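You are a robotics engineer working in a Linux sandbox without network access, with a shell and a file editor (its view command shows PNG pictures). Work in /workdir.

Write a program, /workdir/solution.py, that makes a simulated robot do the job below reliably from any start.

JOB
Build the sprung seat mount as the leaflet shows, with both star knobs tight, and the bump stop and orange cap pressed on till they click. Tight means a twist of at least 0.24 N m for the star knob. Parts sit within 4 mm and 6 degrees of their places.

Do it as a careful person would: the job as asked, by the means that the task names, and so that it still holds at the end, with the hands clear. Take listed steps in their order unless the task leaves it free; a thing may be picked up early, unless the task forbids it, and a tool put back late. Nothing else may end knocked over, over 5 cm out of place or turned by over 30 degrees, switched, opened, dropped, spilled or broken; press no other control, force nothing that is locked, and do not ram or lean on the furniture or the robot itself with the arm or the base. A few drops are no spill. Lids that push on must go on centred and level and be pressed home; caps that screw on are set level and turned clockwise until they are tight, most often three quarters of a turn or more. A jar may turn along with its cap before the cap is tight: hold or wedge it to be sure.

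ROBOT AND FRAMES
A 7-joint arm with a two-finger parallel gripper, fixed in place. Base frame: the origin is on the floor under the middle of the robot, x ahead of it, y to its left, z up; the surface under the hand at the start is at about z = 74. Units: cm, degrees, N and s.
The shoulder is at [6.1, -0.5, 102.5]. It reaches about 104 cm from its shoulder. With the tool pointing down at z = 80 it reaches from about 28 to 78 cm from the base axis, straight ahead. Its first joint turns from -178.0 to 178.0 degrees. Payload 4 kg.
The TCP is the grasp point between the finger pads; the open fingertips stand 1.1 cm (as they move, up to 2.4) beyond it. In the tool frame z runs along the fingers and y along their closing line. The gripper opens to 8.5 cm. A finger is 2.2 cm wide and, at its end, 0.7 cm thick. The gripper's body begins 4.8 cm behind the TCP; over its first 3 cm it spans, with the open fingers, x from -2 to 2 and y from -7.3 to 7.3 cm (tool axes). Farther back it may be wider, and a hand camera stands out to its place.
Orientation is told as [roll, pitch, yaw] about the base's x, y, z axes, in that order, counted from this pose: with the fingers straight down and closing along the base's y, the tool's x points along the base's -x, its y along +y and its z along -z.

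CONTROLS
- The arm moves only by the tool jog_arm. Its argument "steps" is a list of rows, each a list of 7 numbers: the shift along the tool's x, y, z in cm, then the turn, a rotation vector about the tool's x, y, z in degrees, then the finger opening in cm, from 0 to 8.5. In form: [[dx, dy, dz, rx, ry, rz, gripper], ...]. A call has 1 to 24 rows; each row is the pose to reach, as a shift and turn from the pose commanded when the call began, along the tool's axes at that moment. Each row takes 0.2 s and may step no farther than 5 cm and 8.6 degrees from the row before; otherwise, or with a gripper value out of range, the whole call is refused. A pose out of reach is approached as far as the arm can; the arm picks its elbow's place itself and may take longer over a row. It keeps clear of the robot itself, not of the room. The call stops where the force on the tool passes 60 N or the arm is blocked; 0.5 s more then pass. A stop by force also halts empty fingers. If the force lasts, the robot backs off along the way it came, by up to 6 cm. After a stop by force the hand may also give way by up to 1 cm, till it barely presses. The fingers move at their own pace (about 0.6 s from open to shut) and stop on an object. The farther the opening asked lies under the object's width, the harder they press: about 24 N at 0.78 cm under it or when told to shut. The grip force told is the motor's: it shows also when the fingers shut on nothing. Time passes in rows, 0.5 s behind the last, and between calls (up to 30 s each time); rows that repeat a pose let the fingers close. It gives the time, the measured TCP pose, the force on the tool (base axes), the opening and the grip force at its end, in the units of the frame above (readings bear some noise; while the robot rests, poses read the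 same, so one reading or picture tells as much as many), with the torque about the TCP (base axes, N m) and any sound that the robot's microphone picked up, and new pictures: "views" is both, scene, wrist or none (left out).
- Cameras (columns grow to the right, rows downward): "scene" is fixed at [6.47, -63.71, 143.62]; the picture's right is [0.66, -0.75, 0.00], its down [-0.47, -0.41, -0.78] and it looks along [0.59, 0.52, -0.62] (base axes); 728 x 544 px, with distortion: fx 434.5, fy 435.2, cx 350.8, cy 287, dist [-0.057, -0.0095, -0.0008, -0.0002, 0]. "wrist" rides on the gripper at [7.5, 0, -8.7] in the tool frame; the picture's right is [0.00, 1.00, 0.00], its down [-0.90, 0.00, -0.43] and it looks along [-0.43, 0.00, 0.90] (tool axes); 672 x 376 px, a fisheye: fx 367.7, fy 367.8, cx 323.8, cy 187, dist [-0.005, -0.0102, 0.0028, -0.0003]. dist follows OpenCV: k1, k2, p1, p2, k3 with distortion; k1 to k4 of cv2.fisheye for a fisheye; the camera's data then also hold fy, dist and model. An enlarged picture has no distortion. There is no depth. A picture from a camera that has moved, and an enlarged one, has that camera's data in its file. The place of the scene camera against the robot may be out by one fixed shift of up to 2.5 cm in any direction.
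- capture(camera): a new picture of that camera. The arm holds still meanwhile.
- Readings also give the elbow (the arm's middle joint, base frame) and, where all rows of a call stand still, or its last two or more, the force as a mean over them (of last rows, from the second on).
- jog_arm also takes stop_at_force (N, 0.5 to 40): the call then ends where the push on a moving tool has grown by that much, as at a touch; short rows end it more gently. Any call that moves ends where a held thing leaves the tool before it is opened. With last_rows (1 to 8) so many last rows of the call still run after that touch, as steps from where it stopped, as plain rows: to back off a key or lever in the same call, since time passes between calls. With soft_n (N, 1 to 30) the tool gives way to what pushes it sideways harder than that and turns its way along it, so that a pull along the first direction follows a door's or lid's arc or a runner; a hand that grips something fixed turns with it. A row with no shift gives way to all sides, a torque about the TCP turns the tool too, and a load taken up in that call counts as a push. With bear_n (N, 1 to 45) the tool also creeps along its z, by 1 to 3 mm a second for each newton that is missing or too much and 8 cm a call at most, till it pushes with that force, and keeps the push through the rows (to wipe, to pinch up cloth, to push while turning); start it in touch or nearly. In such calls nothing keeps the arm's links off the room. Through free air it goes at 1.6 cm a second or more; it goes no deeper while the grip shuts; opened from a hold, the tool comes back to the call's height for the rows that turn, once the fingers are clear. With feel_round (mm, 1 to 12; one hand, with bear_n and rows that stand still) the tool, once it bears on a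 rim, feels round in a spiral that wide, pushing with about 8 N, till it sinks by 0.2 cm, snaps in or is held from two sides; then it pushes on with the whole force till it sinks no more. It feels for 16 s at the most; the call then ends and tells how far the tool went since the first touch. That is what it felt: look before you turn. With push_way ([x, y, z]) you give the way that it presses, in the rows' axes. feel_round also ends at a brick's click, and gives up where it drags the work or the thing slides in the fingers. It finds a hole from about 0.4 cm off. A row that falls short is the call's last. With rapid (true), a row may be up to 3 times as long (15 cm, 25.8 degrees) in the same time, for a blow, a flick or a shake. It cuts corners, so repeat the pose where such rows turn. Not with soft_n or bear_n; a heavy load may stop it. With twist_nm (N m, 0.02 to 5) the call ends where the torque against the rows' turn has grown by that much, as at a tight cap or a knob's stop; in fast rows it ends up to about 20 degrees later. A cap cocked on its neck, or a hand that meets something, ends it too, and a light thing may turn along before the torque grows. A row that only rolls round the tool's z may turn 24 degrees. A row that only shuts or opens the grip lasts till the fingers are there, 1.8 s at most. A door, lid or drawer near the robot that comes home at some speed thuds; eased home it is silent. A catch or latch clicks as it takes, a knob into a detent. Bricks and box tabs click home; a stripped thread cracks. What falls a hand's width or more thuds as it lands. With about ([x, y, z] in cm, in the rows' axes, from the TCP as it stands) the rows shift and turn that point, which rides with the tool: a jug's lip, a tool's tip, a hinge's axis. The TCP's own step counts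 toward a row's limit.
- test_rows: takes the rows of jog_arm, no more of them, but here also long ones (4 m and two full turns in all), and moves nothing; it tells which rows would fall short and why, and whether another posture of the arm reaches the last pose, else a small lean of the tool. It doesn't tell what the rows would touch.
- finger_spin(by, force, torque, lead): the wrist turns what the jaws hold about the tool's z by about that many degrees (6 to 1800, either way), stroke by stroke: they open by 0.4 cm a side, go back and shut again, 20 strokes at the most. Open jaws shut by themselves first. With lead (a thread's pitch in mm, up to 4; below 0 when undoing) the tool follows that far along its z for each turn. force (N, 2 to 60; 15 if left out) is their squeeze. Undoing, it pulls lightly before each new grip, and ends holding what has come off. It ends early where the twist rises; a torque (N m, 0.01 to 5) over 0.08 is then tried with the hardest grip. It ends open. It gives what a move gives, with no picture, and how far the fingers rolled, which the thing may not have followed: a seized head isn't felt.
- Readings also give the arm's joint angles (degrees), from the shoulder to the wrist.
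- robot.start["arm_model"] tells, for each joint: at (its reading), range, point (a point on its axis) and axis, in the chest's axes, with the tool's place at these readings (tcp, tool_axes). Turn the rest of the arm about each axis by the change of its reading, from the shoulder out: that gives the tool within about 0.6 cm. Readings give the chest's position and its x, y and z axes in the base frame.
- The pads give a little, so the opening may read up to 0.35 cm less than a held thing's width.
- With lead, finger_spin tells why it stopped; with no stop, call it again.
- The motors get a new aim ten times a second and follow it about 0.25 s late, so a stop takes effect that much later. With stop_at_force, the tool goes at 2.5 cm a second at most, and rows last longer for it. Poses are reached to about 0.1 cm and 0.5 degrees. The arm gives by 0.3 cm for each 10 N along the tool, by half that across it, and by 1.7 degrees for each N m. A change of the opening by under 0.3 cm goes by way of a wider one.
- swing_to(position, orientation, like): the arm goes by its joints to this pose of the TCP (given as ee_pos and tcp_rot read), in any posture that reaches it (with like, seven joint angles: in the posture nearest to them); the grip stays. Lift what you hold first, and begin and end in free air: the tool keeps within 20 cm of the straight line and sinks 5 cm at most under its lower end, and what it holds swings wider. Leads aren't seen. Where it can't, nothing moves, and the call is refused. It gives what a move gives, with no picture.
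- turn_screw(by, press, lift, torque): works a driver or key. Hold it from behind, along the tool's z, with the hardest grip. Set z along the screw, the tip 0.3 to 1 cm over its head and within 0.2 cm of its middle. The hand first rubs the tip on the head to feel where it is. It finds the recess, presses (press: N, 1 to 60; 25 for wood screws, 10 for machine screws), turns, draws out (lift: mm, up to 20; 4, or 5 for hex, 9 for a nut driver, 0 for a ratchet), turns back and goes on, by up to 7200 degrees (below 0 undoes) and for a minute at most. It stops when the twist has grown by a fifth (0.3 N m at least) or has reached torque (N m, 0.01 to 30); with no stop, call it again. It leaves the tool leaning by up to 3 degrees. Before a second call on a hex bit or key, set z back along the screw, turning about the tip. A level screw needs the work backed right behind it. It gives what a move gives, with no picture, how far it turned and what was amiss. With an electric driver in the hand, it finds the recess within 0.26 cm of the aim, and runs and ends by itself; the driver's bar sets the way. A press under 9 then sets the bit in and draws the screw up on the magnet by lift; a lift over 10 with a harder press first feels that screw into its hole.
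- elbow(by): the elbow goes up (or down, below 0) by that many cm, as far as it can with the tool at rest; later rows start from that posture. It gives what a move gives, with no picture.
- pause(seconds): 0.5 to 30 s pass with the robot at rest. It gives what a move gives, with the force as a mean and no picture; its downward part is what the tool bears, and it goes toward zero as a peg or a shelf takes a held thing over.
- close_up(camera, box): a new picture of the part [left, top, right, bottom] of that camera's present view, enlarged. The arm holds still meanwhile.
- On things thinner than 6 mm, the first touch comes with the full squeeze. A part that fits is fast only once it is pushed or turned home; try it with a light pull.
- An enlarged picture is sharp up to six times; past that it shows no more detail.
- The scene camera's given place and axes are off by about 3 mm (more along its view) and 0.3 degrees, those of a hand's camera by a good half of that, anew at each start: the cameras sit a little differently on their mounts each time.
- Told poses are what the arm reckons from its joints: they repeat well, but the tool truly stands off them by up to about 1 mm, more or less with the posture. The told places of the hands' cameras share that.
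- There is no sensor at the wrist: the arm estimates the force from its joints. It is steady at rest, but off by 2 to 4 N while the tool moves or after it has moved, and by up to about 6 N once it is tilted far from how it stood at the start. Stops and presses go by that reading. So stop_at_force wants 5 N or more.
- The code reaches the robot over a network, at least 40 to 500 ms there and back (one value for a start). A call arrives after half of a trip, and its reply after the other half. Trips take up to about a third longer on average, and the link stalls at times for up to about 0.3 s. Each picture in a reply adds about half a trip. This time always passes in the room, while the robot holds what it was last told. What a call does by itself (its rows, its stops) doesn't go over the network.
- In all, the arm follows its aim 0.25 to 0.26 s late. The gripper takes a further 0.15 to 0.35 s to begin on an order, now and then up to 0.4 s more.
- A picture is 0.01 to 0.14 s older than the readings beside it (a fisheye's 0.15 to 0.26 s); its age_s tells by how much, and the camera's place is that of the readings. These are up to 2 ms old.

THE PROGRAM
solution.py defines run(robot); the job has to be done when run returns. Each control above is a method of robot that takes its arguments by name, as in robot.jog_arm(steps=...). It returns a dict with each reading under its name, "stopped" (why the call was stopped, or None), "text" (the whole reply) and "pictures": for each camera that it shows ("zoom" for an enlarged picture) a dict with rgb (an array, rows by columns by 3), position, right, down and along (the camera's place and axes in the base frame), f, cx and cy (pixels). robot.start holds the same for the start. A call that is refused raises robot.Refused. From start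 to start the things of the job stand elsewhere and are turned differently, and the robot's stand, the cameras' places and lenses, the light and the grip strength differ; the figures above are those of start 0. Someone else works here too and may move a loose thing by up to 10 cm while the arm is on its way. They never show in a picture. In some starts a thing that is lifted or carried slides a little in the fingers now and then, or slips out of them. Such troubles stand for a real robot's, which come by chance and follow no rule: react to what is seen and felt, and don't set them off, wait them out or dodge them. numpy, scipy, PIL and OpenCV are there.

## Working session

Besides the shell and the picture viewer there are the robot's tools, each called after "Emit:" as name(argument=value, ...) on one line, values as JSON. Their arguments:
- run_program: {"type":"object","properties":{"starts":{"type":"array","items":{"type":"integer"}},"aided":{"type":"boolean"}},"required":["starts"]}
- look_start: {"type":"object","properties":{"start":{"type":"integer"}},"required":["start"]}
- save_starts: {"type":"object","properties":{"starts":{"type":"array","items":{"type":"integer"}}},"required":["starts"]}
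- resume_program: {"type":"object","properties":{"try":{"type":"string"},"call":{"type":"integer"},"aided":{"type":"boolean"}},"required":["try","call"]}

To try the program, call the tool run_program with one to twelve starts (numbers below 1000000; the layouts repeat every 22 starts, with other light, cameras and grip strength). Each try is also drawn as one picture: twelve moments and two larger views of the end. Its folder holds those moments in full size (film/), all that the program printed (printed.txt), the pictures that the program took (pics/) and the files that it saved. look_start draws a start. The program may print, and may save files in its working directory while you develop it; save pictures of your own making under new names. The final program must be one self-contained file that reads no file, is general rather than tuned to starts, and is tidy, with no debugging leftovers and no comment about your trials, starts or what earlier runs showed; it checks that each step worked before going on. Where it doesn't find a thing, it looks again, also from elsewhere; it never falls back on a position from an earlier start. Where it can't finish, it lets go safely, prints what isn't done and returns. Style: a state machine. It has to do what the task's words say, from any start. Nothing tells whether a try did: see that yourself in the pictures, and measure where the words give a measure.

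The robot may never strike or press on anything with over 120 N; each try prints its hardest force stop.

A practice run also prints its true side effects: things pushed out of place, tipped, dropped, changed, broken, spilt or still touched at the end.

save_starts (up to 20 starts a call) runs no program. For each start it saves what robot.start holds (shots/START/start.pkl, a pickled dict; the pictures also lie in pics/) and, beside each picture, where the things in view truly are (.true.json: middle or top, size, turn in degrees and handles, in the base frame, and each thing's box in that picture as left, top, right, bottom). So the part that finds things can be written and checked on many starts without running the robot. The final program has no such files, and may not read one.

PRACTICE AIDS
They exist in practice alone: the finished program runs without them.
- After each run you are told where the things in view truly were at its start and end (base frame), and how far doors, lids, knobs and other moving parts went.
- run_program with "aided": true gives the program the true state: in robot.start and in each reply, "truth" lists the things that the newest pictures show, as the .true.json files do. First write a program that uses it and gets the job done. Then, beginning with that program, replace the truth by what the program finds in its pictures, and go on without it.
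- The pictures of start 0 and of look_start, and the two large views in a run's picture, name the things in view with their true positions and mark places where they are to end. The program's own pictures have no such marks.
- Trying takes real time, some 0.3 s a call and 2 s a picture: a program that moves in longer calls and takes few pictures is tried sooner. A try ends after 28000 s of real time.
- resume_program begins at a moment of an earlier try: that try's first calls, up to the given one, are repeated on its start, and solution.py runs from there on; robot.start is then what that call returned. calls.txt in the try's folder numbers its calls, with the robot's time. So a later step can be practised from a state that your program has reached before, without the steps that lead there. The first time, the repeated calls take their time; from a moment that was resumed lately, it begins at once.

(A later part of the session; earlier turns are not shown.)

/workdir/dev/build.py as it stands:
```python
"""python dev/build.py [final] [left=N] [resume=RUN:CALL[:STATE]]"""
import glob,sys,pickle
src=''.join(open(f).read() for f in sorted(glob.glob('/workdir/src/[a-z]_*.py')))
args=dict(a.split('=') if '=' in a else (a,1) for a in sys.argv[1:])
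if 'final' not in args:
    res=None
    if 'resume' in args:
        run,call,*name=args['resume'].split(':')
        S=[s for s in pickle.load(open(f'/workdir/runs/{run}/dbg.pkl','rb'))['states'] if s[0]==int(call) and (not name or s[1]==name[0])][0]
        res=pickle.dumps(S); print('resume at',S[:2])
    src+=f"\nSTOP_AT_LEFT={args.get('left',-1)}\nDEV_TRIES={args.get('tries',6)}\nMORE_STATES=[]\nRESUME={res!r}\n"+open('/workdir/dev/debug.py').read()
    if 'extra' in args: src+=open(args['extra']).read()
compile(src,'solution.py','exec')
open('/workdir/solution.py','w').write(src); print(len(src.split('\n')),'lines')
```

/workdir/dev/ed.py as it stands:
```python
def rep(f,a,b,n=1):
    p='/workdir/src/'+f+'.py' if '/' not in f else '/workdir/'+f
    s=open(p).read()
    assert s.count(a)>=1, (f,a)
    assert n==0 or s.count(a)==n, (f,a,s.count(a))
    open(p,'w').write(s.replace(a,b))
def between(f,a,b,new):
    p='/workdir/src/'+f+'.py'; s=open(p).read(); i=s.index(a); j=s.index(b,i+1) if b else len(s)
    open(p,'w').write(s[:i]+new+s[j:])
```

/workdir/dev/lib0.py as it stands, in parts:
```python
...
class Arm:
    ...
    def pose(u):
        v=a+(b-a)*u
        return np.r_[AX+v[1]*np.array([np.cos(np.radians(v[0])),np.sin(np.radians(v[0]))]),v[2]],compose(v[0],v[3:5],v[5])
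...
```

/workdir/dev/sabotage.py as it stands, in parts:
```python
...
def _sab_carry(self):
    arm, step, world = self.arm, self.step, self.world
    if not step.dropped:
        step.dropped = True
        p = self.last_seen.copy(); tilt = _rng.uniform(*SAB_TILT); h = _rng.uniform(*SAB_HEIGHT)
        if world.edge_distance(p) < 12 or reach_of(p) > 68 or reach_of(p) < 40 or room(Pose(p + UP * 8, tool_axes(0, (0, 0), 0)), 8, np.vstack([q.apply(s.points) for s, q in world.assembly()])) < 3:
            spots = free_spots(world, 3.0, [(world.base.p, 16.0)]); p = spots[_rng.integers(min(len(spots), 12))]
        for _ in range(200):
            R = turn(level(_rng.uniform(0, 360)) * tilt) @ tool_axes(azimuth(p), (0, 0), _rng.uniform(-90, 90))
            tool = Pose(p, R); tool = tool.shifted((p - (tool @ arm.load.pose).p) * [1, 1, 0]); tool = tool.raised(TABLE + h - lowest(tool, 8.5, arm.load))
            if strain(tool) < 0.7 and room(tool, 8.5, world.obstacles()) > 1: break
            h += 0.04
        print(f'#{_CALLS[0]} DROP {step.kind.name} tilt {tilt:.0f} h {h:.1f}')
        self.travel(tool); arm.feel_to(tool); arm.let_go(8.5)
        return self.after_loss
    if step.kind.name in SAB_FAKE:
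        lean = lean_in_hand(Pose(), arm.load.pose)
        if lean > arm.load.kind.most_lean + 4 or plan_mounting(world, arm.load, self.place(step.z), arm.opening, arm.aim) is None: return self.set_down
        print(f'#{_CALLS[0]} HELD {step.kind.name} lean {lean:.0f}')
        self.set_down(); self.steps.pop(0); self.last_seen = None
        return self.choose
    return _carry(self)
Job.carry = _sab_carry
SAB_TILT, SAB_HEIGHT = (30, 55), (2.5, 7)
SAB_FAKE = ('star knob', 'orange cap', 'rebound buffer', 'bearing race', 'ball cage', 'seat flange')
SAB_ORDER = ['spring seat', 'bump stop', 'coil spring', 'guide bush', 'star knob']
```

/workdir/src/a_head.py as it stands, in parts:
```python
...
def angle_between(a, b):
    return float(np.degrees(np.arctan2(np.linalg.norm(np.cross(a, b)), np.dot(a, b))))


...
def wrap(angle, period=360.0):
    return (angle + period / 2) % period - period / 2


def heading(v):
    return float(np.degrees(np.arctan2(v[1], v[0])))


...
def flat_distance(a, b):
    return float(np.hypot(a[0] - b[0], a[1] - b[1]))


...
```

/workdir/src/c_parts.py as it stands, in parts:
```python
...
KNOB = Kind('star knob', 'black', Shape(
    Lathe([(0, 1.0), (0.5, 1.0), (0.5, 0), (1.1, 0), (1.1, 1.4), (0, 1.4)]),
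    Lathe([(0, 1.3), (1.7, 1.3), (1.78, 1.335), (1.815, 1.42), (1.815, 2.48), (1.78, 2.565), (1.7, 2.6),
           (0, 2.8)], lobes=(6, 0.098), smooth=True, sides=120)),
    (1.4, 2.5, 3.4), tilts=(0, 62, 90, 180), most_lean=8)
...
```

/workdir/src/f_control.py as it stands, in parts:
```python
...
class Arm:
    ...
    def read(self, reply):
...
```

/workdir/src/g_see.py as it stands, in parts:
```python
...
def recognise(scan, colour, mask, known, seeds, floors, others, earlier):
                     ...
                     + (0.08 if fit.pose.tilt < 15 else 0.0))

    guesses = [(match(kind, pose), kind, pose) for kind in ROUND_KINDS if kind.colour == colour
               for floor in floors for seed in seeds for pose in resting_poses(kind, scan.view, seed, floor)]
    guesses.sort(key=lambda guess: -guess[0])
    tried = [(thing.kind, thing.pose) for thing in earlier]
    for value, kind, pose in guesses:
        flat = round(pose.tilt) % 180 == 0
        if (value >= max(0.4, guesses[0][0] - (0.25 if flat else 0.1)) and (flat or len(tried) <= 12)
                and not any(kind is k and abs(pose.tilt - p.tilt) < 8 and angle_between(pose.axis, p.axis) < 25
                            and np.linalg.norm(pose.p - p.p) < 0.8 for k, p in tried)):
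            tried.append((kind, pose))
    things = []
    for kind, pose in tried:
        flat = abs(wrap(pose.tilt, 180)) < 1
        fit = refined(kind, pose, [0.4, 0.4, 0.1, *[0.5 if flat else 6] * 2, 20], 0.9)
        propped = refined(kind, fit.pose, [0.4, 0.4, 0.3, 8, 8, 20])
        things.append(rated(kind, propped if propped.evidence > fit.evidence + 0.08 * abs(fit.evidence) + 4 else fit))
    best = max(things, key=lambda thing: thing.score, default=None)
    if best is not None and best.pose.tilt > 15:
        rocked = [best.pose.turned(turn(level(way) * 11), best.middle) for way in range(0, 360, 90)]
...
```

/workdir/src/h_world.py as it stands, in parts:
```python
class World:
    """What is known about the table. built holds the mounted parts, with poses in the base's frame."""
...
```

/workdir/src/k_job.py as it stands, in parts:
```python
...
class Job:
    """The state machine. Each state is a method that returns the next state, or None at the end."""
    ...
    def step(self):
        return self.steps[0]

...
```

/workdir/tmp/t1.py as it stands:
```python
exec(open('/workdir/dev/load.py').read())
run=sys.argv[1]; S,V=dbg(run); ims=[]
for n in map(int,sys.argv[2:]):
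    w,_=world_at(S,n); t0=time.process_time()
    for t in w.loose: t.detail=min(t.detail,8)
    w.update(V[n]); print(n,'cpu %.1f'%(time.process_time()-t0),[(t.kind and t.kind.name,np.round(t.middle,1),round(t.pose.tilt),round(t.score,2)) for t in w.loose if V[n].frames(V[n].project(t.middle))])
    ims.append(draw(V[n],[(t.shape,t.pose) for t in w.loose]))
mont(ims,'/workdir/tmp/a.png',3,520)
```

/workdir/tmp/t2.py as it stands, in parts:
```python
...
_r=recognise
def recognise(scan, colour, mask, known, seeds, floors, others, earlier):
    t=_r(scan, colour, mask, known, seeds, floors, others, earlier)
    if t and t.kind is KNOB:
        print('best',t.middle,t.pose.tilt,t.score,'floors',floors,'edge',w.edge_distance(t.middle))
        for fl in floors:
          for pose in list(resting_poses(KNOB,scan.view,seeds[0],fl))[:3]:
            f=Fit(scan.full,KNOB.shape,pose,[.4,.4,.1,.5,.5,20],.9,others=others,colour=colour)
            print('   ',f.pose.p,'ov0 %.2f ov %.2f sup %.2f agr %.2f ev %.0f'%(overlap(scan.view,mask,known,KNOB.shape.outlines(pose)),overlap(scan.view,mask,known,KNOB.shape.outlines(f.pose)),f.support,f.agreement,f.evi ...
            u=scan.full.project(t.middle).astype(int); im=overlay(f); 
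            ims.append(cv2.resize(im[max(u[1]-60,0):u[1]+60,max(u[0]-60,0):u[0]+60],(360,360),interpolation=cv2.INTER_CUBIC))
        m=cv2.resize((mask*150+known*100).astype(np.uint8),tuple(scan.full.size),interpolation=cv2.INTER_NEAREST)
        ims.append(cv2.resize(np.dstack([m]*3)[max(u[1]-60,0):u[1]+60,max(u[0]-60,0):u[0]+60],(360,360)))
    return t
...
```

View /workdir/tmp/a.png

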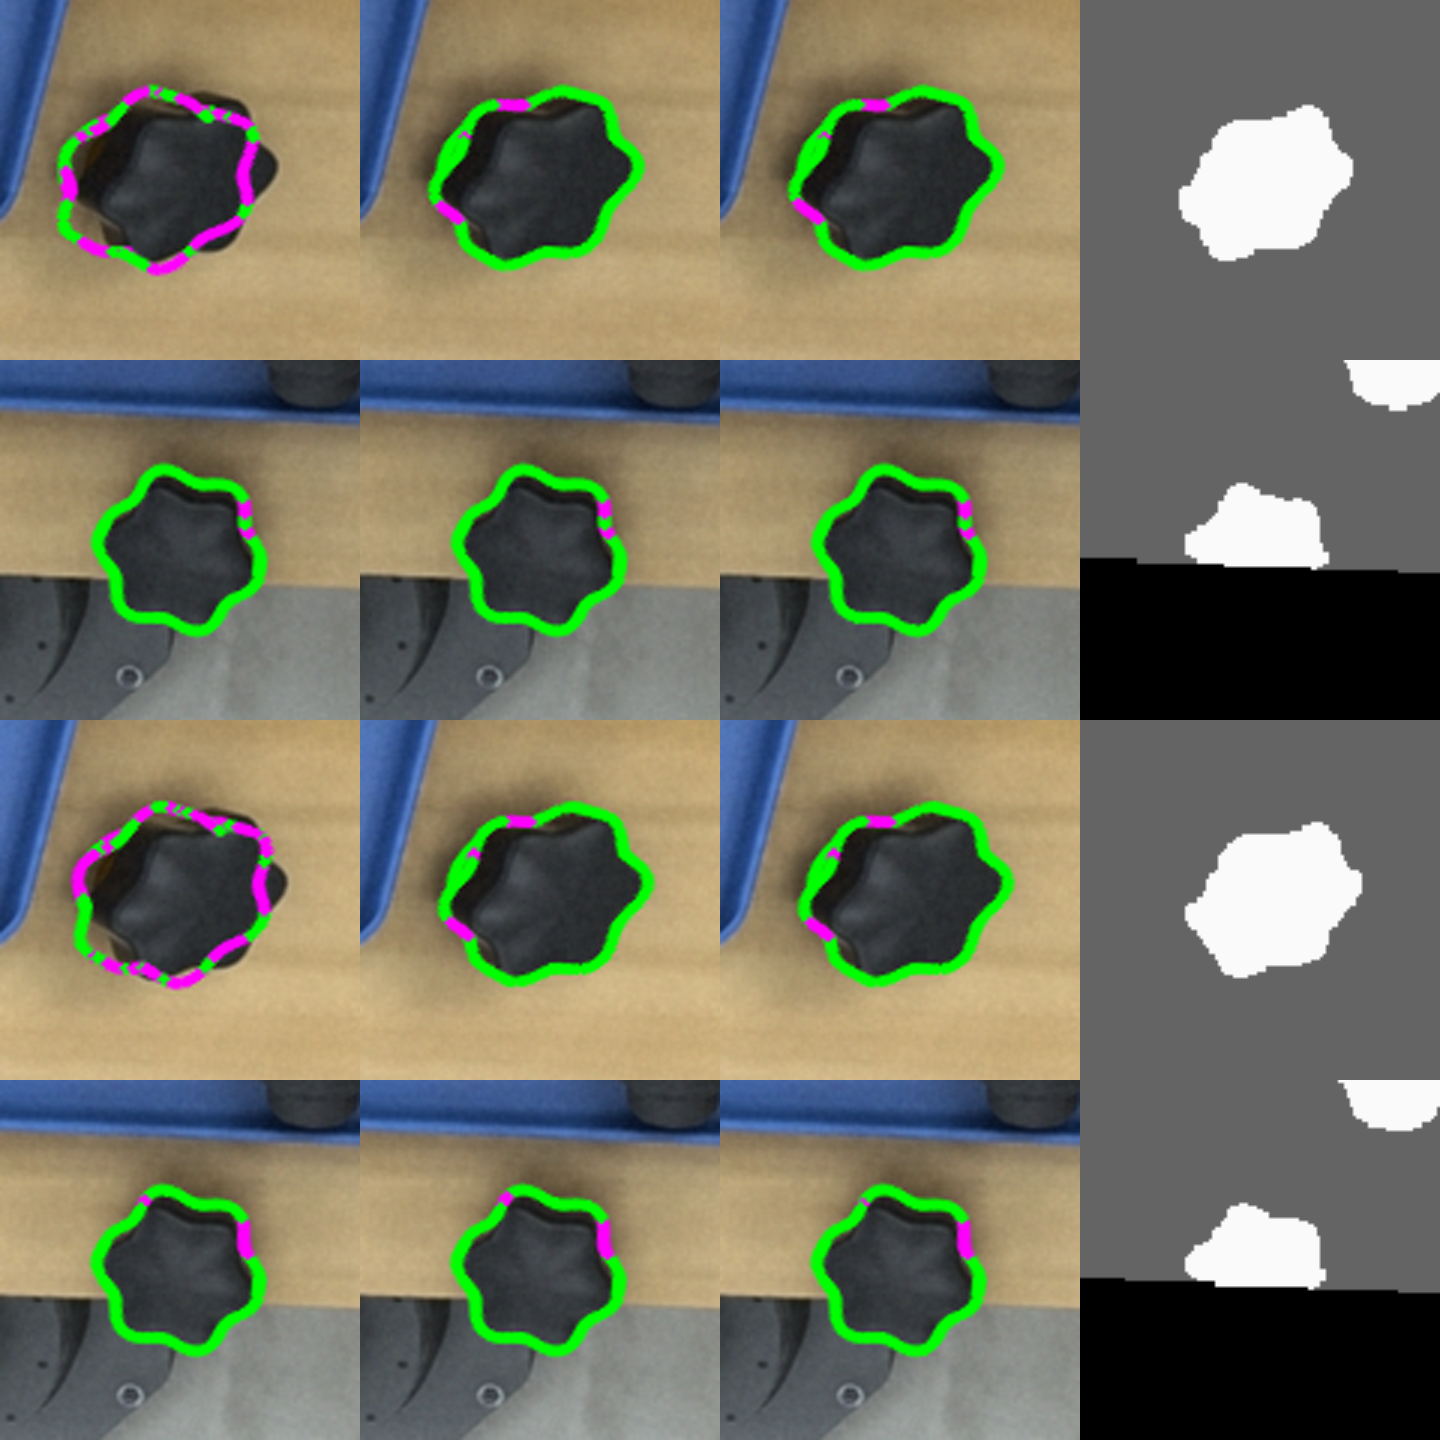

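```bash
cd /workdir && cat > tmp/e1.py <<'EOF'
exec(open('/workdir/dev/ed.py').read())
rep('g_see','''        if (value >= max(0.4, guesses[0][0] - (0.25 if flat else 0.1)) and (flat or len(tried) <= 12)
                and not any(kind is k and abs(pose.tilt - p.tilt) < 8 and angle_between(pose.axis, p.axis) < 25
                            and np.linalg.norm(pose.p - p.p) < 0.8 for k, p in tried)):
            tried.append((kind, pose))
''','''        if (value >= max(0.4, guesses[0][0] - (0.25 if flat else 0.1)) and (flat or len(tried) <= 16)
                and not any(kind is k and alike(kind, pose, p) for k, p in tried)):
            tried.append((kind, pose))
''')
rep('g_see','''def recognise(''','''def alike(kind, a, b):
    """Whether fits that start from these two poses would end the same."""
    return (abs(a.tilt - b.tilt) < 8 and angle_between(a.axis, b.axis) < 25 and np.linalg.norm(a.p - b.p) < 0.8
            and (kind is not KNOB or abs(wrap(heading(a.R[:, 0] @ b.R), 60)) < 12))


def recognise(''')
rep('dev/sabotage.py','''        step.dropped = True
''','''        step.dropped = True; step.twins = [t.middle for t in world.loose if t.kind is step.kind]
''')
rep('dev/sabotage.py','''Job.carry = _sab_carry
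''','''Job.carry = _sab_carry
_cands = Job.candidates
Job.candidates = lambda self: [t for t in _cands(self) if all(flat_distance(t.middle, q) > 2.5 for q in getattr(self.step, 'twins', []))]
_nearest = World.nearest
World.nearest = lambda self, kind, point: min((t for t in self.loose if t.kind is kind and (kind is not _JOB[0].step.kind or all(flat_distance(t.middle, q) > 2.5 for q in getattr(_JOB[0].step, 'twins', [])))), default=None, key=lambda t: flat_distance(t.middle, point))
''')
EOF
python tmp/e1.py && python tmp/t1.py 025_start14 26 27 28 29 30 31; python dev/build.py tries=9 extra=dev/sabotage.py
```

```text
26 cpu 2.8 [('star knob', array([45.4, -0.1, 75.9]), 86, 1.31), ('ball cage', array([36.1, 14.1, 74.3]), 0, 1.74), ('rebound buffer', array([63.6,  1.2, 75.1]), 0, 1.56), ('bump stop', array([51.4,  2.1, 75.9]), 104, 1.62), ('star knob', array([ 62.3, -10.2,  75.3]), 0, 1.45)]
27 cpu 2.4 [('bump stop', array([51.5,  2.1, 76.1]), 104, 1.63), ('star knob', array([45. ,  0. , 75.4]), 0, 1.36)]
28 cpu 1.5 [('bump stop', array([51.4,  2.1, 76.2]), 104, 1.63)]
29 cpu 2.9 [('star knob', array([44.7,  0.2, 75.9]), 86, 1.21), ('ball cage', array([36. , 14.1, 74.3]), 0, 1.74), ('rebound buffer', array([63.5,  1.2, 75.1]), 0, 1.55), ('bump stop', array([51.4,  2.1, 75.9]), 104, 1.62), ('star knob', array([ 62.2, -10.1,  75.3]), 0, 1.45)]
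30 cpu 1.1 [('star knob', array([44.7,  0.2, 75.9]), 86, 1.21), ('bump stop', array([51.4,  2.1, 76. ]), 104, 1.65)]
31 cpu 1.3 [('bump stop', array([51.4,  2.1, 76.2]), 104, 1.59)]
2418 lines
```

Emit:
run_program(starts=[5,11,14,16,18,19])

```text
start 5: the program ran to its end; ended at 532 s after 285 calls; force stops 0; side effects: none; picture: runs/026_start5/film.png
truly, at the start (base frame, cm): mount base middle [49.8, -2.4, 80.1], turned -91.0 degrees; spring seat middle [54.3, 42.7, 75.3], turned 100.0 degrees; coil spring middle [63.1, 6.6, 77.5], turned -163.0 degrees; guide bush middle [46.2, 43.9, 75.3], turned 177.0 degrees; rebound buffer middle [51.0, -33.6, 75.1], turned 10.0 degrees; spring seat middle [28.4, 28.7, 74.9], turned 81.0 degrees; coil spring middle [34.9, 41.4, 77.9], turned 74.0 degrees; guide bush middle [61.3, 19.3, 75.1], turned 153.0 degrees; rebound buffer middle [41.0, -23.7, 75.1], turned 71.0 degrees; bridge plate middle [32.0, -8.2, 78.0], turned -67.0 degrees; bearing race middle [60.7, -11.5, 74.4], turned -157.0 degrees; ball cage middle [58.3, -39.1, 74.8], turned 21.0 degrees; seat flange middle [53.5, -24.5, 75.4], turned -90.0 degrees; star knob middle [49.5, -40.7, 75.8], turned -156.0 degrees; star knob middle [46.3, -52.6, 75.4], turned -10.0 degrees; bump stop middle [39.2, 12.5, 76.0], turned 170.0 degrees
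truly, at the end (base frame, cm): mount base middle [49.8, -2.4, 80.1], turned -91.0 degrees; spring seat middle [54.2, 42.7, 75.3], turned 100.0 degrees; coil spring middle [63.1, 6.6, 77.5], turned -163.0 degrees; guide bush middle [49.8, 5.7, 82.5], turned 110.0 degrees; rebound buffer middle [51.0, -33.6, 75.1], turned 10.0 degrees; spring seat middle [49.9, 5.7, 75.7], turned -24.0 degrees; coil spring middle [49.8, 5.8, 79.1], turned 7.0 degrees; guide bush middle [61.2, 19.2, 75.1], turned 155.0 degrees; rebound buffer middle [41.0, -23.7, 75.1], turned 71.0 degrees; bridge plate middle [32.0, -8.2, 78.0], turned -67.0 degrees; bearing race middle [60.7, -11.5, 74.4], turned -157.0 degrees; ball cage middle [58.3, -39.1, 74.8], turned 21.0 degrees; seat flange middle [53.5, -24.5, 75.4], turned -90.0 degrees; star knob middle [51.8, 28.7, 75.8], turned -159.0 degrees; star knob middle [46.3, -52.6, 75.4], turned -10.0 degrees; bump stop middle [49.8, -2.4, 76.8], turned -8.0 degrees
#34 DROP spring seat tilt 43 h 6.2
#87 DROP bump stop tilt 32 h 6.9
#131 DROP coil spring tilt 44 h 3.2
#160 STOP stopped in row 2: it sank and bears again, or is held from two sides; the commanded pose is now the measured o
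#178 DROP guide bush tilt 55 h 5.5
#198 set_down guide bush
#241 DROP star knob tilt 45 h 4.5
#261 set_down star knob
#279 HELD star knob lean 8
#279 set_down star knob
The seat mount is built.
calls 285 pics 78 t 532 real 738 cpu 74 MB 352

start 11: the program ran to its end; ended at 583 s after 299 calls; force stops 0; side effects: none; picture: runs/026_start11/film.png
truly, at the start (base frame, cm): mount base middle [53.7, 33.5, 80.1], turned -41.0 degrees; spring seat middle [33.7, 41.1, 75.3], turned -132.0 degrees; coil spring middle [32.2, 65.2, 77.9], turned 26.0 degrees; guide bush middle [57.3, 50.5, 74.9], turned -81.0 degrees; rebound buffer middle [44.7, 14.7, 74.7], turned 122.0 degrees; spring seat middle [21.0, 48.5, 75.3], turned -149.0 degrees; coil spring middle [17.2, 66.0, 77.5], turned 165.0 degrees; guide bush middle [30.3, 55.3, 75.3], turned -153.0 degrees; rebound buffer middle [57.0, 15.9, 74.7], turned 180.0 degrees; bridge plate middle [46.0, 24.8, 78.0], turned -45.0 degrees; bearing race middle [67.5, 38.9, 74.4], turned -153.0 degrees; ball cage middle [93.3, 2.2, 74.4], turned -64.0 degrees; seat flange middle [68.6, 16.6, 75.4], turned -126.0 degrees; star knob middle [76.8, -9.7, 75.4], turned 132.0 degrees; star knob middle [88.0, 28.4, 75.4], turned 37.0 degrees; bump stop middle [38.8, 51.7, 76.4], turned -27.0 degrees
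truly, at the end (base frame, cm): mount base middle [53.7, 33.5, 80.1], turned -41.0 degrees; spring seat middle [47.6, 38.7, 75.7], turned 121.0 degrees; coil spring middle [32.2, 65.2, 77.9], turned 26.0 degrees; guide bush middle [57.3, 50.5, 74.9], turned -81.0 degrees; rebound buffer middle [44.7, 14.7, 74.7], turned 122.0 degrees; spring seat middle [21.0, 48.4, 75.3], turned -149.0 degrees; coil spring middle [47.6, 38.6, 79.1], turned 93.0 degrees; guide bush middle [47.6, 38.7, 82.5], turned -105.0 degrees; bridge plate middle [46.0, 24.8, 78.0], turned -45.0 degrees; bearing race middle [67.5, 38.9, 74.4], turned -153.0 degrees; ball cage middle [93.3, 2.2, 74.4], turned -64.0 degrees; seat flange middle [68.6, 16.6, 75.4], turned -126.0 degrees; star knob middle [40.8, 51.4, 75.8], turned 160.0 degrees; star knob middle [88.0, 28.4, 75.4], turned 37.0 degrees; bump stop middle [53.7, 33.5, 76.8], turned -122.0 degrees; pivot cap middle [81.2, 14.7, 75.2], turned -131.0 degrees
#34 DROP spring seat tilt 43 h 4.8
#79 DROP bump stop tilt 42 h 6.6
#124 DROP coil spring tilt 44 h 6.0
#153 STOP stopped in row 2: it sank and bears again, or is held from two sides; the commanded pose is now the measured o
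#171 DROP guide bush tilt 33 h 3.8
#223 DROP star knob tilt 46 h 6.5
#234 search star knob
#248 survey star knob
#276 set_down star knob
#293 HELD star knob lean 1
#293 set_down star knob
The seat mount is built.
calls 299 pics 89 t 583 real 775 cpu 84 MB 375

start 14: the program ran to its end; ended at 496 s after 254 calls; force stops 0; side effects: none; picture: runs/026_start14/film.png
truly, at the start (base frame, cm): mount base middle [43.5, 35.7, 80.1], turned -43.0 degrees; spring seat middle [20.8, 53.5, 75.3], turned 144.0 degrees; coil spring middle [13.1, 57.3, 77.9], turned 48.0 degrees; guide bush middle [27.2, 35.8, 74.9], turned 15.0 degrees; rebound buffer middle [59.6, 36.5, 74.7], turned -41.0 degrees; spring seat middle [6.1, 50.9, 75.3], turned 105.0 degrees; coil spring middle [22.4, 29.4, 77.5], turned -29.0 degrees; guide bush middle [9.4, 68.5, 74.9], turned 16.0 degrees; rebound buffer middle [63.5, 1.1, 75.1], turned 58.0 degrees; bridge plate middle [37.6, 23.0, 78.0], turned -37.0 degrees; bearing race middle [73.7, 25.5, 74.4], turned 26.0 degrees; ball cage middle [36.0, 14.0, 74.4], turned -143.0 degrees; seat flange middle [56.9, 19.1, 75.4], turned 138.0 degrees; star knob middle [44.9, 0.0, 75.4], turned 2.0 degrees; star knob middle [62.2, -10.2, 75.4], turned 90.0 degrees; bump stop middle [45.0, 50.9, 76.0], turned -102.0 degrees
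truly, at the end (base frame, cm): mount base middle [43.5, 35.7, 80.1], turned -43.0 degrees; spring seat middle [20.8, 53.5, 75.3], turned 144.0 degrees; coil spring middle [13.1, 57.3, 77.9], turned 48.0 degrees; guide bush middle [37.6, 41.2, 82.5], turned 55.0 degrees; rebound buffer middle [59.6, 36.5, 74.7], turned -41.0 degrees; spring seat middle [37.6, 41.2, 75.7], turned -29.0 degrees; coil spring middle [37.7, 41.1, 79.1], turned -145.0 degrees; guide bush middle [9.4, 68.5, 74.9], turned 16.0 degrees; rebound buffer middle [63.5, 1.1, 75.1], turned 58.0 degrees; bridge plate middle [37.6, 23.0, 78.0], turned -37.0 degrees; bearing race middle [73.7, 25.5, 74.4], turned 26.0 degrees; ball cage middle [36.0, 14.0, 74.4], turned -143.0 degrees; seat flange middle [56.9, 19.1, 75.4], turned 138.0 degrees; star knob middle [63.4, 8.1, 75.8], turned 1.0 degrees; star knob middle [62.2, -10.2, 75.4], turned 90.0 degrees; bump stop middle [43.5, 35.7, 76.8], turned -55.0 degrees
#34 DROP spring seat tilt 54 h 5.8
#79 DROP bump stop tilt 36 h 2.5
#123 DROP coil spring tilt 35 h 5.8
#167 DROP guide bush tilt 31 h 6.4
#211 DROP star knob tilt 52 h 6.5
#231 set_down star knob
#248 HELD star knob lean 1
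#248 set_down star knob
The seat mount is built.
calls 254 pics 70 t 496 real 656 cpu 65 MB 365

start 16: the program ran to its end; ended at 348 s after 160 calls; force stops 0; side effects: sm stop on the floor; picture: runs/026_start16/film.png
truly, at the start (base frame, cm): mount base middle [54.9, -18.8, 80.1], turned -177.0 degrees; spring seat middle [55.0, 5.6, 75.3], turned 174.0 degrees; coil spring middle [47.6, 19.6, 77.9], turned 179.0 degrees; guide bush middle [46.3, -5.8, 74.9], turned 12.0 degrees; rebound buffer middle [37.5, -28.7, 74.7], turned 9.0 degrees; spring seat middle [53.8, 12.7, 75.3], turned -97.0 degrees; coil spring middle [64.5, -4.7, 77.5], turned 36.0 degrees; guide bush middle [44.5, 27.4, 75.3], turned 158.0 degrees; rebound buffer middle [29.8, -30.8, 74.7], turned 78.0 degrees; bridge plate middle [34.6, -13.4, 78.0], turned -86.0 degrees; bearing race middle [40.1, -38.1, 74.8], turned -19.0 degrees; ball cage middle [39.2, -45.1, 74.8], turned 95.0 degrees; seat flange middle [59.0, -42.1, 75.4], turned -118.0 degrees; star knob middle [28.6, -54.0, 75.4], turned 76.0 degrees; star knob middle [55.7, -57.8, 75.8], turned -71.0 degrees; bump stop middle [66.6, 22.8, 76.0], turned -119.0 degrees
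truly, at the end (base frame, cm): mount base middle [54.9, -18.8, 80.1], turned -177.0 degrees; spring seat middle [62.8, -18.3, 75.7], turned 150.0 degrees; coil spring middle [47.6, 19.6, 77.9], turned 179.0 degrees; guide bush middle [46.3, -5.8, 74.9], turned 12.0 degrees; rebound buffer middle [37.5, -28.7, 74.7], turned 9.0 degrees; spring seat middle [53.8, 12.7, 75.3], turned -97.0 degrees; coil spring middle [64.5, -4.7, 77.5], turned 36.0 degrees; guide bush middle [44.5, 27.4, 75.3], turned 158.0 degrees; rebound buffer middle [29.8, -30.8, 74.7], turned 78.0 degrees; bridge plate middle [34.6, -13.4, 78.0], turned -86.0 degrees; bearing race middle [40.1, -38.1, 74.8], turned -19.0 degrees; ball cage middle [39.2, -45.1, 74.8], turned 95.0 degrees; seat flange middle [59.0, -42.1, 75.4], turned -118.0 degrees; star knob middle [28.6, -54.0, 75.4], turned 76.0 degrees; star knob middle [55.7, -57.8, 75.8], turned -71.0 degrees; bump stop middle [31.6, 37.2, 2.0], turned 138.0 degrees
#35 DROP spring seat tilt 37 h 6.1
The spring seat slipped out of the fingers.
#77 DROP bump stop tilt 34 h 5.2
#85 search bump stop
#100 survey bump stop
#116 search bump stop
#129 survey bump stop
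#143 search bump stop
#160 survey bump stop
DEV ABORT bump stop
calls 160 pics 58 t 348 real 473 cpu 86 MB 367

start 18: the program ran to its end; ended at 448 s after 246 calls; force stops 0; side effects: none; picture: runs/026_start18/film.png
truly, at the start (base frame, cm): mount base middle [44.8, 34.7, 80.1], turned -44.0 degrees; spring seat middle [9.8, 47.6, 75.3], turned -75.0 degrees; coil spring middle [39.3, 61.2, 77.5], turned -80.0 degrees; guide bush middle [27.6, 43.0, 75.3], turned 67.0 degrees; rebound buffer middle [54.0, 41.8, 74.7], turned 3.0 degrees; spring seat middle [14.9, 71.7, 74.9], turned 175.0 degrees; coil spring middle [32.4, 57.1, 77.9], turned -150.0 degrees; guide bush middle [49.0, 51.8, 74.9], turned -37.0 degrees; rebound buffer middle [76.6, 29.2, 74.7], turned 38.0 degrees; bridge plate middle [33.6, 21.8, 78.0], turned -95.0 degrees; bearing race middle [65.1, 33.8, 74.4], turned 168.0 degrees; ball cage middle [47.5, 16.3, 74.4], turned 144.0 degrees; seat flange middle [57.2, 9.6, 75.4], turned -28.0 degrees; star knob middle [57.8, -11.6, 75.4], turned -151.0 degrees; star knob middle [52.1, -0.2, 75.8], turned 30.0 degrees; bump stop middle [14.7, 41.0, 76.4], turned -41.0 degrees
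truly, at the end (base frame, cm): mount base middle [44.8, 34.7, 80.1], turned -44.0 degrees; spring seat middle [39.1, 40.4, 75.7], turned 97.0 degrees; coil spring middle [39.3, 61.2, 77.5], turned -80.0 degrees; guide bush middle [39.1, 40.3, 82.5], turned -88.0 degrees; rebound buffer middle [54.0, 41.8, 74.7], turned 3.0 degrees; spring seat middle [14.9, 71.7, 74.9], turned 175.0 degrees; coil spring middle [39.0, 40.3, 79.1], turned -109.0 degrees; guide bush middle [49.0, 51.8, 74.9], turned -37.0 degrees; rebound buffer middle [76.6, 29.2, 74.7], turned 38.0 degrees; bridge plate middle [33.6, 21.8, 78.0], turned -95.0 degrees; bearing race middle [65.1, 33.8, 74.4], turned 168.0 degrees; ball cage middle [47.5, 16.3, 74.4], turned 144.0 degrees; seat flange middle [57.2, 9.6, 75.4], turned -28.0 degrees; star knob middle [57.8, -11.6, 75.4], turned -151.0 degrees; star knob middle [67.3, 8.6, 75.8], turned -101.0 degrees; bump stop middle [44.8, 34.7, 76.8], turned -25.0 degrees
#34 DROP spring seat tilt 46 h 6.9
#79 DROP bump stop tilt 37 h 5.0
#131 DROP coil spring tilt 39 h 5.1
#175 DROP guide bush tilt 55 h 6.7
#220 DROP star knob tilt 32 h 6.8
#240 HELD star knob lean 0
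#240 set_down star knob
The seat mount is built.
calls 246 pics 70 t 448 real 593 cpu 65 MB 392

start 19: the program ran to its end; ended at 663 s after 296 calls; force stops 0; side effects: none; picture: runs/026_start19/film.png
truly, at the start (base frame, cm): mount base middle [53.9, 32.0, 80.1], turned -43.0 degrees; spring seat middle [28.1, 66.7, 75.3], turned 142.0 degrees; coil spring middle [37.5, 32.6, 77.5], turned -139.0 degrees; guide bush middle [33.4, 26.6, 74.9], turned -53.0 degrees; rebound buffer middle [49.2, 7.3, 74.7], turned -151.0 degrees; spring seat middle [17.7, 50.1, 75.3], turned 74.0 degrees; coil spring middle [22.9, 60.6, 77.9], turned -87.0 degrees; guide bush middle [56.7, 48.4, 74.9], turned 170.0 degrees; rebound buffer middle [66.0, -15.3, 74.7], turned 34.0 degrees; bridge plate middle [51.7, 15.9, 78.0], turned -38.0 degrees; bearing race middle [68.3, -5.3, 74.8], turned 110.0 degrees; ball cage middle [63.7, 1.2, 74.8], turned -134.0 degrees; seat flange middle [72.6, 18.9, 75.4], turned -2.0 degrees; star knob middle [80.4, 3.1, 75.8], turned 56.0 degrees; star knob middle [74.5, 31.5, 75.4], turned 63.0 degrees; bump stop middle [35.4, 47.0, 76.4], turned 137.0 degrees
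truly, at the end (base frame, cm): mount base middle [53.9, 32.0, 80.1], turned -43.0 degrees; spring seat middle [48.1, 37.5, 75.7], turned 2.0 degrees; coil spring middle [48.1, 37.6, 79.1], turned 144.0 degrees; guide bush middle [48.2, 37.6, 82.5], turned 124.0 degrees; rebound buffer middle [49.2, 7.3, 74.7], turned -151.0 degrees; spring seat middle [21.3, 46.6, 75.3], turned 70.0 degrees; coil spring middle [22.9, 60.6, 77.9], turned -87.0 degrees; guide bush middle [56.7, 48.4, 74.9], turned 170.0 degrees; rebound buffer middle [66.0, -15.3, 74.7], turned 34.0 degrees; bridge plate middle [51.7, 15.9, 78.0], turned -38.0 degrees; bearing race middle [68.3, -5.3, 74.8], turned 110.0 degrees; ball cage middle [63.7, 1.2, 74.8], turned -134.0 degrees; seat flange middle [72.6, 18.9, 75.4], turned -2.0 degrees; star knob middle [37.0, 53.8, 75.8], turned 119.0 degrees; star knob middle [74.5, 31.5, 75.4], turned 63.0 degrees; pivot cap middle [67.7, 38.7, 74.8], turned -70.0 degrees
#40 DROP spring seat tilt 50 h 3.0
#84 DROP bump stop tilt 39 h 3.3
#104 set_down bump stop
#122 set_down bump stop
#165 DROP coil spring tilt 52 h 5.9
#185 set_down coil spring
#226 DROP guide bush tilt 33 h 3.1
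#270 DROP star knob tilt 48 h 3.3
#290 HELD star knob lean 9
#290 set_down star knob
The seat mount is built.
calls 296 pics 81 t 662 real 783 cpu 71 MB 342
```

```bash
cd /workdir && grep -h "plan_grasp" runs/026_*/log.txt | grep -v " t0 \| t1 \| t2 " | cut -c1-150; echo; for f in runs/02[3-6]_*/log.txt; do grep -B4 "slipped out" $f | grep "#\|slipped" | cut -c1-210 | sed "s|^|$(dirname $f|cut -d/ -f2) |"; done
```

```text
   plan_grasp coil spring [27.2 46.9 76.2] t94 s1.39 d28 -> [ 62.02  52.75  77.86  34.72  14.66 -67.1 ] op 6.0 w 4.2 cost 2.88
   plan_grasp star knob [76.8 -9.8 75.1] t4 s1.65 d55 -> [ -7.74  71.32  76.92  -4.77  -5.57 -10.41] op 5.8 w 3.4 cost 0.53
   plan_grasp star knob [40.7 50.1 76. ] t65 s1.25 d56 -> [ 54.34  61.08  77.37  22.57   2.59 -83.45] op 5.8 w 3.4 cost 5.54
   plan_grasp star knob [56.7  3.6 75.9] t88 s1.17 d57 -> [  2.64  51.2   77.03  32.66  10.39 -72.35] op 5.8 w 3.4 cost 6.06
   plan_grasp coil spring [68.2 14.4 76.5] t88 s1.48 d28 -> [ 16.64  63.29  77.55 -57.49  -6.4  -83.65] op 6.0 w 4.2 cost 2.38
   plan_grasp bump stop [69.9  5.2 76.1] t90 s1.61 d53 -> [  5.    63.66  77.28   8.     9.53 -40.01] op 5.4 w 3.6 cost 7.59
   plan_grasp bump stop [67.2  9.4 76.1] t90 s1.50 d53 -> [ 8.66 61.9  76.78 54.26  3.22 93.4 ] op 5.4 w 3.6 cost 5.76
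   plan_grasp coil spring [20.8 55.8 76. ] t93 s1.47 d30 -> [ 78.59  55.97  77.85 -35.35 -17.27 -63.97] op 6.0 w 4.2 cost 3.95
   plan_grasp star knob [36.1 53.8 75.5] t9 s1.57 d54 -> [61.01 61.79 77.28 -8.28  4.25 33.96] op 5.8 w 3.4 cost 0.03
   plan_grasp coil spring [45.4 25.7 75.9] t76 s1.42 d29 -> [33.32 49.87 77.15 -2.2  34.07  3.7 ] op 6.0 w 4.2 cost 2.34
   plan_grasp guide bush [42.8 42.4 75.3] t180 s2.01 d51 -> [ 49.04  54.88  76.64  -1.32 -54.03  -1.32] op 6.8 w 5.0 cost 12.73
   plan_grasp guide bush [42.4 40.3 77. ] t90 s1.76 d50 -> [ 49.19  54.16  77.74 -41.6   -6.06  98.29] op 6.8 w 5.0 cost 3.14
   plan_grasp star knob [ 49.4 -41.   75.5] t8 s1.64 d54 -> [-43.04  59.52  77.99  -7.08  -3.93  97.34] op 5.8 w 3.4 cost 0.66
   plan_grasp star knob [41.9 26.8 75.8] t89 s1.16 d56 -> [  34.76   44.41   76.97   40.53   -8.08 -101.27] op 5.8 w 3.4 cost 5.68
   plan_grasp star knob [51.7 28.5 75.5] t9 s1.64 d55 -> [31.86 54.07 77.31  2.48  8.25 17.34] op 5.8 w 3.4 cost 0.04

024_start10 == lift #393 seat flange try 1
024_start10    #394 t1048 feel_to<lift p[62.17 27.71 79.64] F[1.8 0.3 0. ] op2.21 g0 q3 -6 q7 1
024_start10    #395 t1049 check_load<feel_to p[62.15 27.7  79.57] F[ 1.9  0.2 -0. ] op2.21 g0 q3 -6 q7 1
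024_start10 The seat flange slipped out of the fingers.
024_start17 == lift #367 ball cage try 1
024_start17    #368 t900 feel_to<lift p[ 39.71 -22.16  78.8 ] F[ 0.2 -0.1 -0.4] op3.71 g0 q3 18 q7 -29
024_start17    #369 t901 check_load<feel_to p[ 39.7  -22.16  78.77] F[ 0.1 -0.1 -0.6] op3.71 g0 q3 18 q7 -29
024_start17 The ball cage slipped out of the fingers.
024_start17    #384 t925 feel_to<lift p[ 39.75 -22.1   78.73] F[ 0.1  1.  -2.1] op4.65 g36 q3 18 q7 -29
024_start17    #385 t926 rise<lift p[ 39.7  -22.13  92.9 ] F[-0.6  0.4 -1.8] op3.71 g0 q3 25 q7 -37
024_start17    #386 t928 check_load<rise p[ 39.71 -22.14  92.89] F[-0.5  0.2 -1.7] op3.71 g0 q3 25 q7 -37
024_start17 The ball cage slipped out of the fingers.
024_start4    #404 t949 rise<lift p[68.32  7.25 93.66] F[-0.9  3.  -2.4] op2.13 g0 q3 -0 q7 5 stopped in row 3: the held thing left the tool; the commanded pose is now the measured one
024_start4 #404 STOP stopped in row 3: the held thing left the tool; the commanded pose is now the measured one
024_start4    #405 t950 check_load<rise p[68.3   7.24 93.61] F[-1.   2.8 -2.8] op2.13 g0 q3 -0 q7 5
024_start4 The seat flange slipped out of the fingers.
024_start6    #199 t341 feel_to<lift p[28.35 -8.96 80.75] F[-1.3 -1.2 -5.8] op1.61 g39 q3 -9 q7 3
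024_start6    #200 t343 rise<lift p[28.37 -8.96 92.66] F[-2.2  0.3  1.2] op0.65 g0 q3 -12 q7 11
024_start6    #201 t344 check_load<rise p[28.38 -8.98 92.57] F[-1.8 -0.6  1.6] op0.65 g0 q3 -12 q7 11
024_start6 The bridge plate slipped out of the fingers.
025_start11 #133 DROP coil spring tilt 43 h 2.5
025_start11    #134 t251 travel<_sab_carry p[31.4  44.77 94.62] F[ 2.8 -1.3 -1.5] op3.12 g0 q3 -56 q7 -5 heard: thud stopped in row 9: the held thing left the tool; the commanded pose is now the measured one
025_start11 #134 STOP stopped in row 9: the held thing left the tool; the commanded pose is now the measured one
025_start11    #135 t253 check_load<travel p[30.84 45.07 94.76] F[-1.8 -0.7 -2. ] op3.12 g0 q3 -56 q7 -5
025_start11 The coil spring slipped out of the fingers.
026_start16 == insert #58 spring seat try 2
026_start16    #59 t129 insert<<module> p[ 62.76 -18.39  91.57] F[-1.5  0.4  0.3] op2.27 g2 q3 -41 q7 72
026_start16    #60 t130 check_load<insert p[ 62.76 -18.38  91.56] F[-1.6  1.3  0.1] op1.8 g0 q3 -41 q7 72
026_start16 The spring seat slipped out of the fingers.
```

```bash
cd /workdir && python dev/build.py tries=12
```

```text
2377 lines
```

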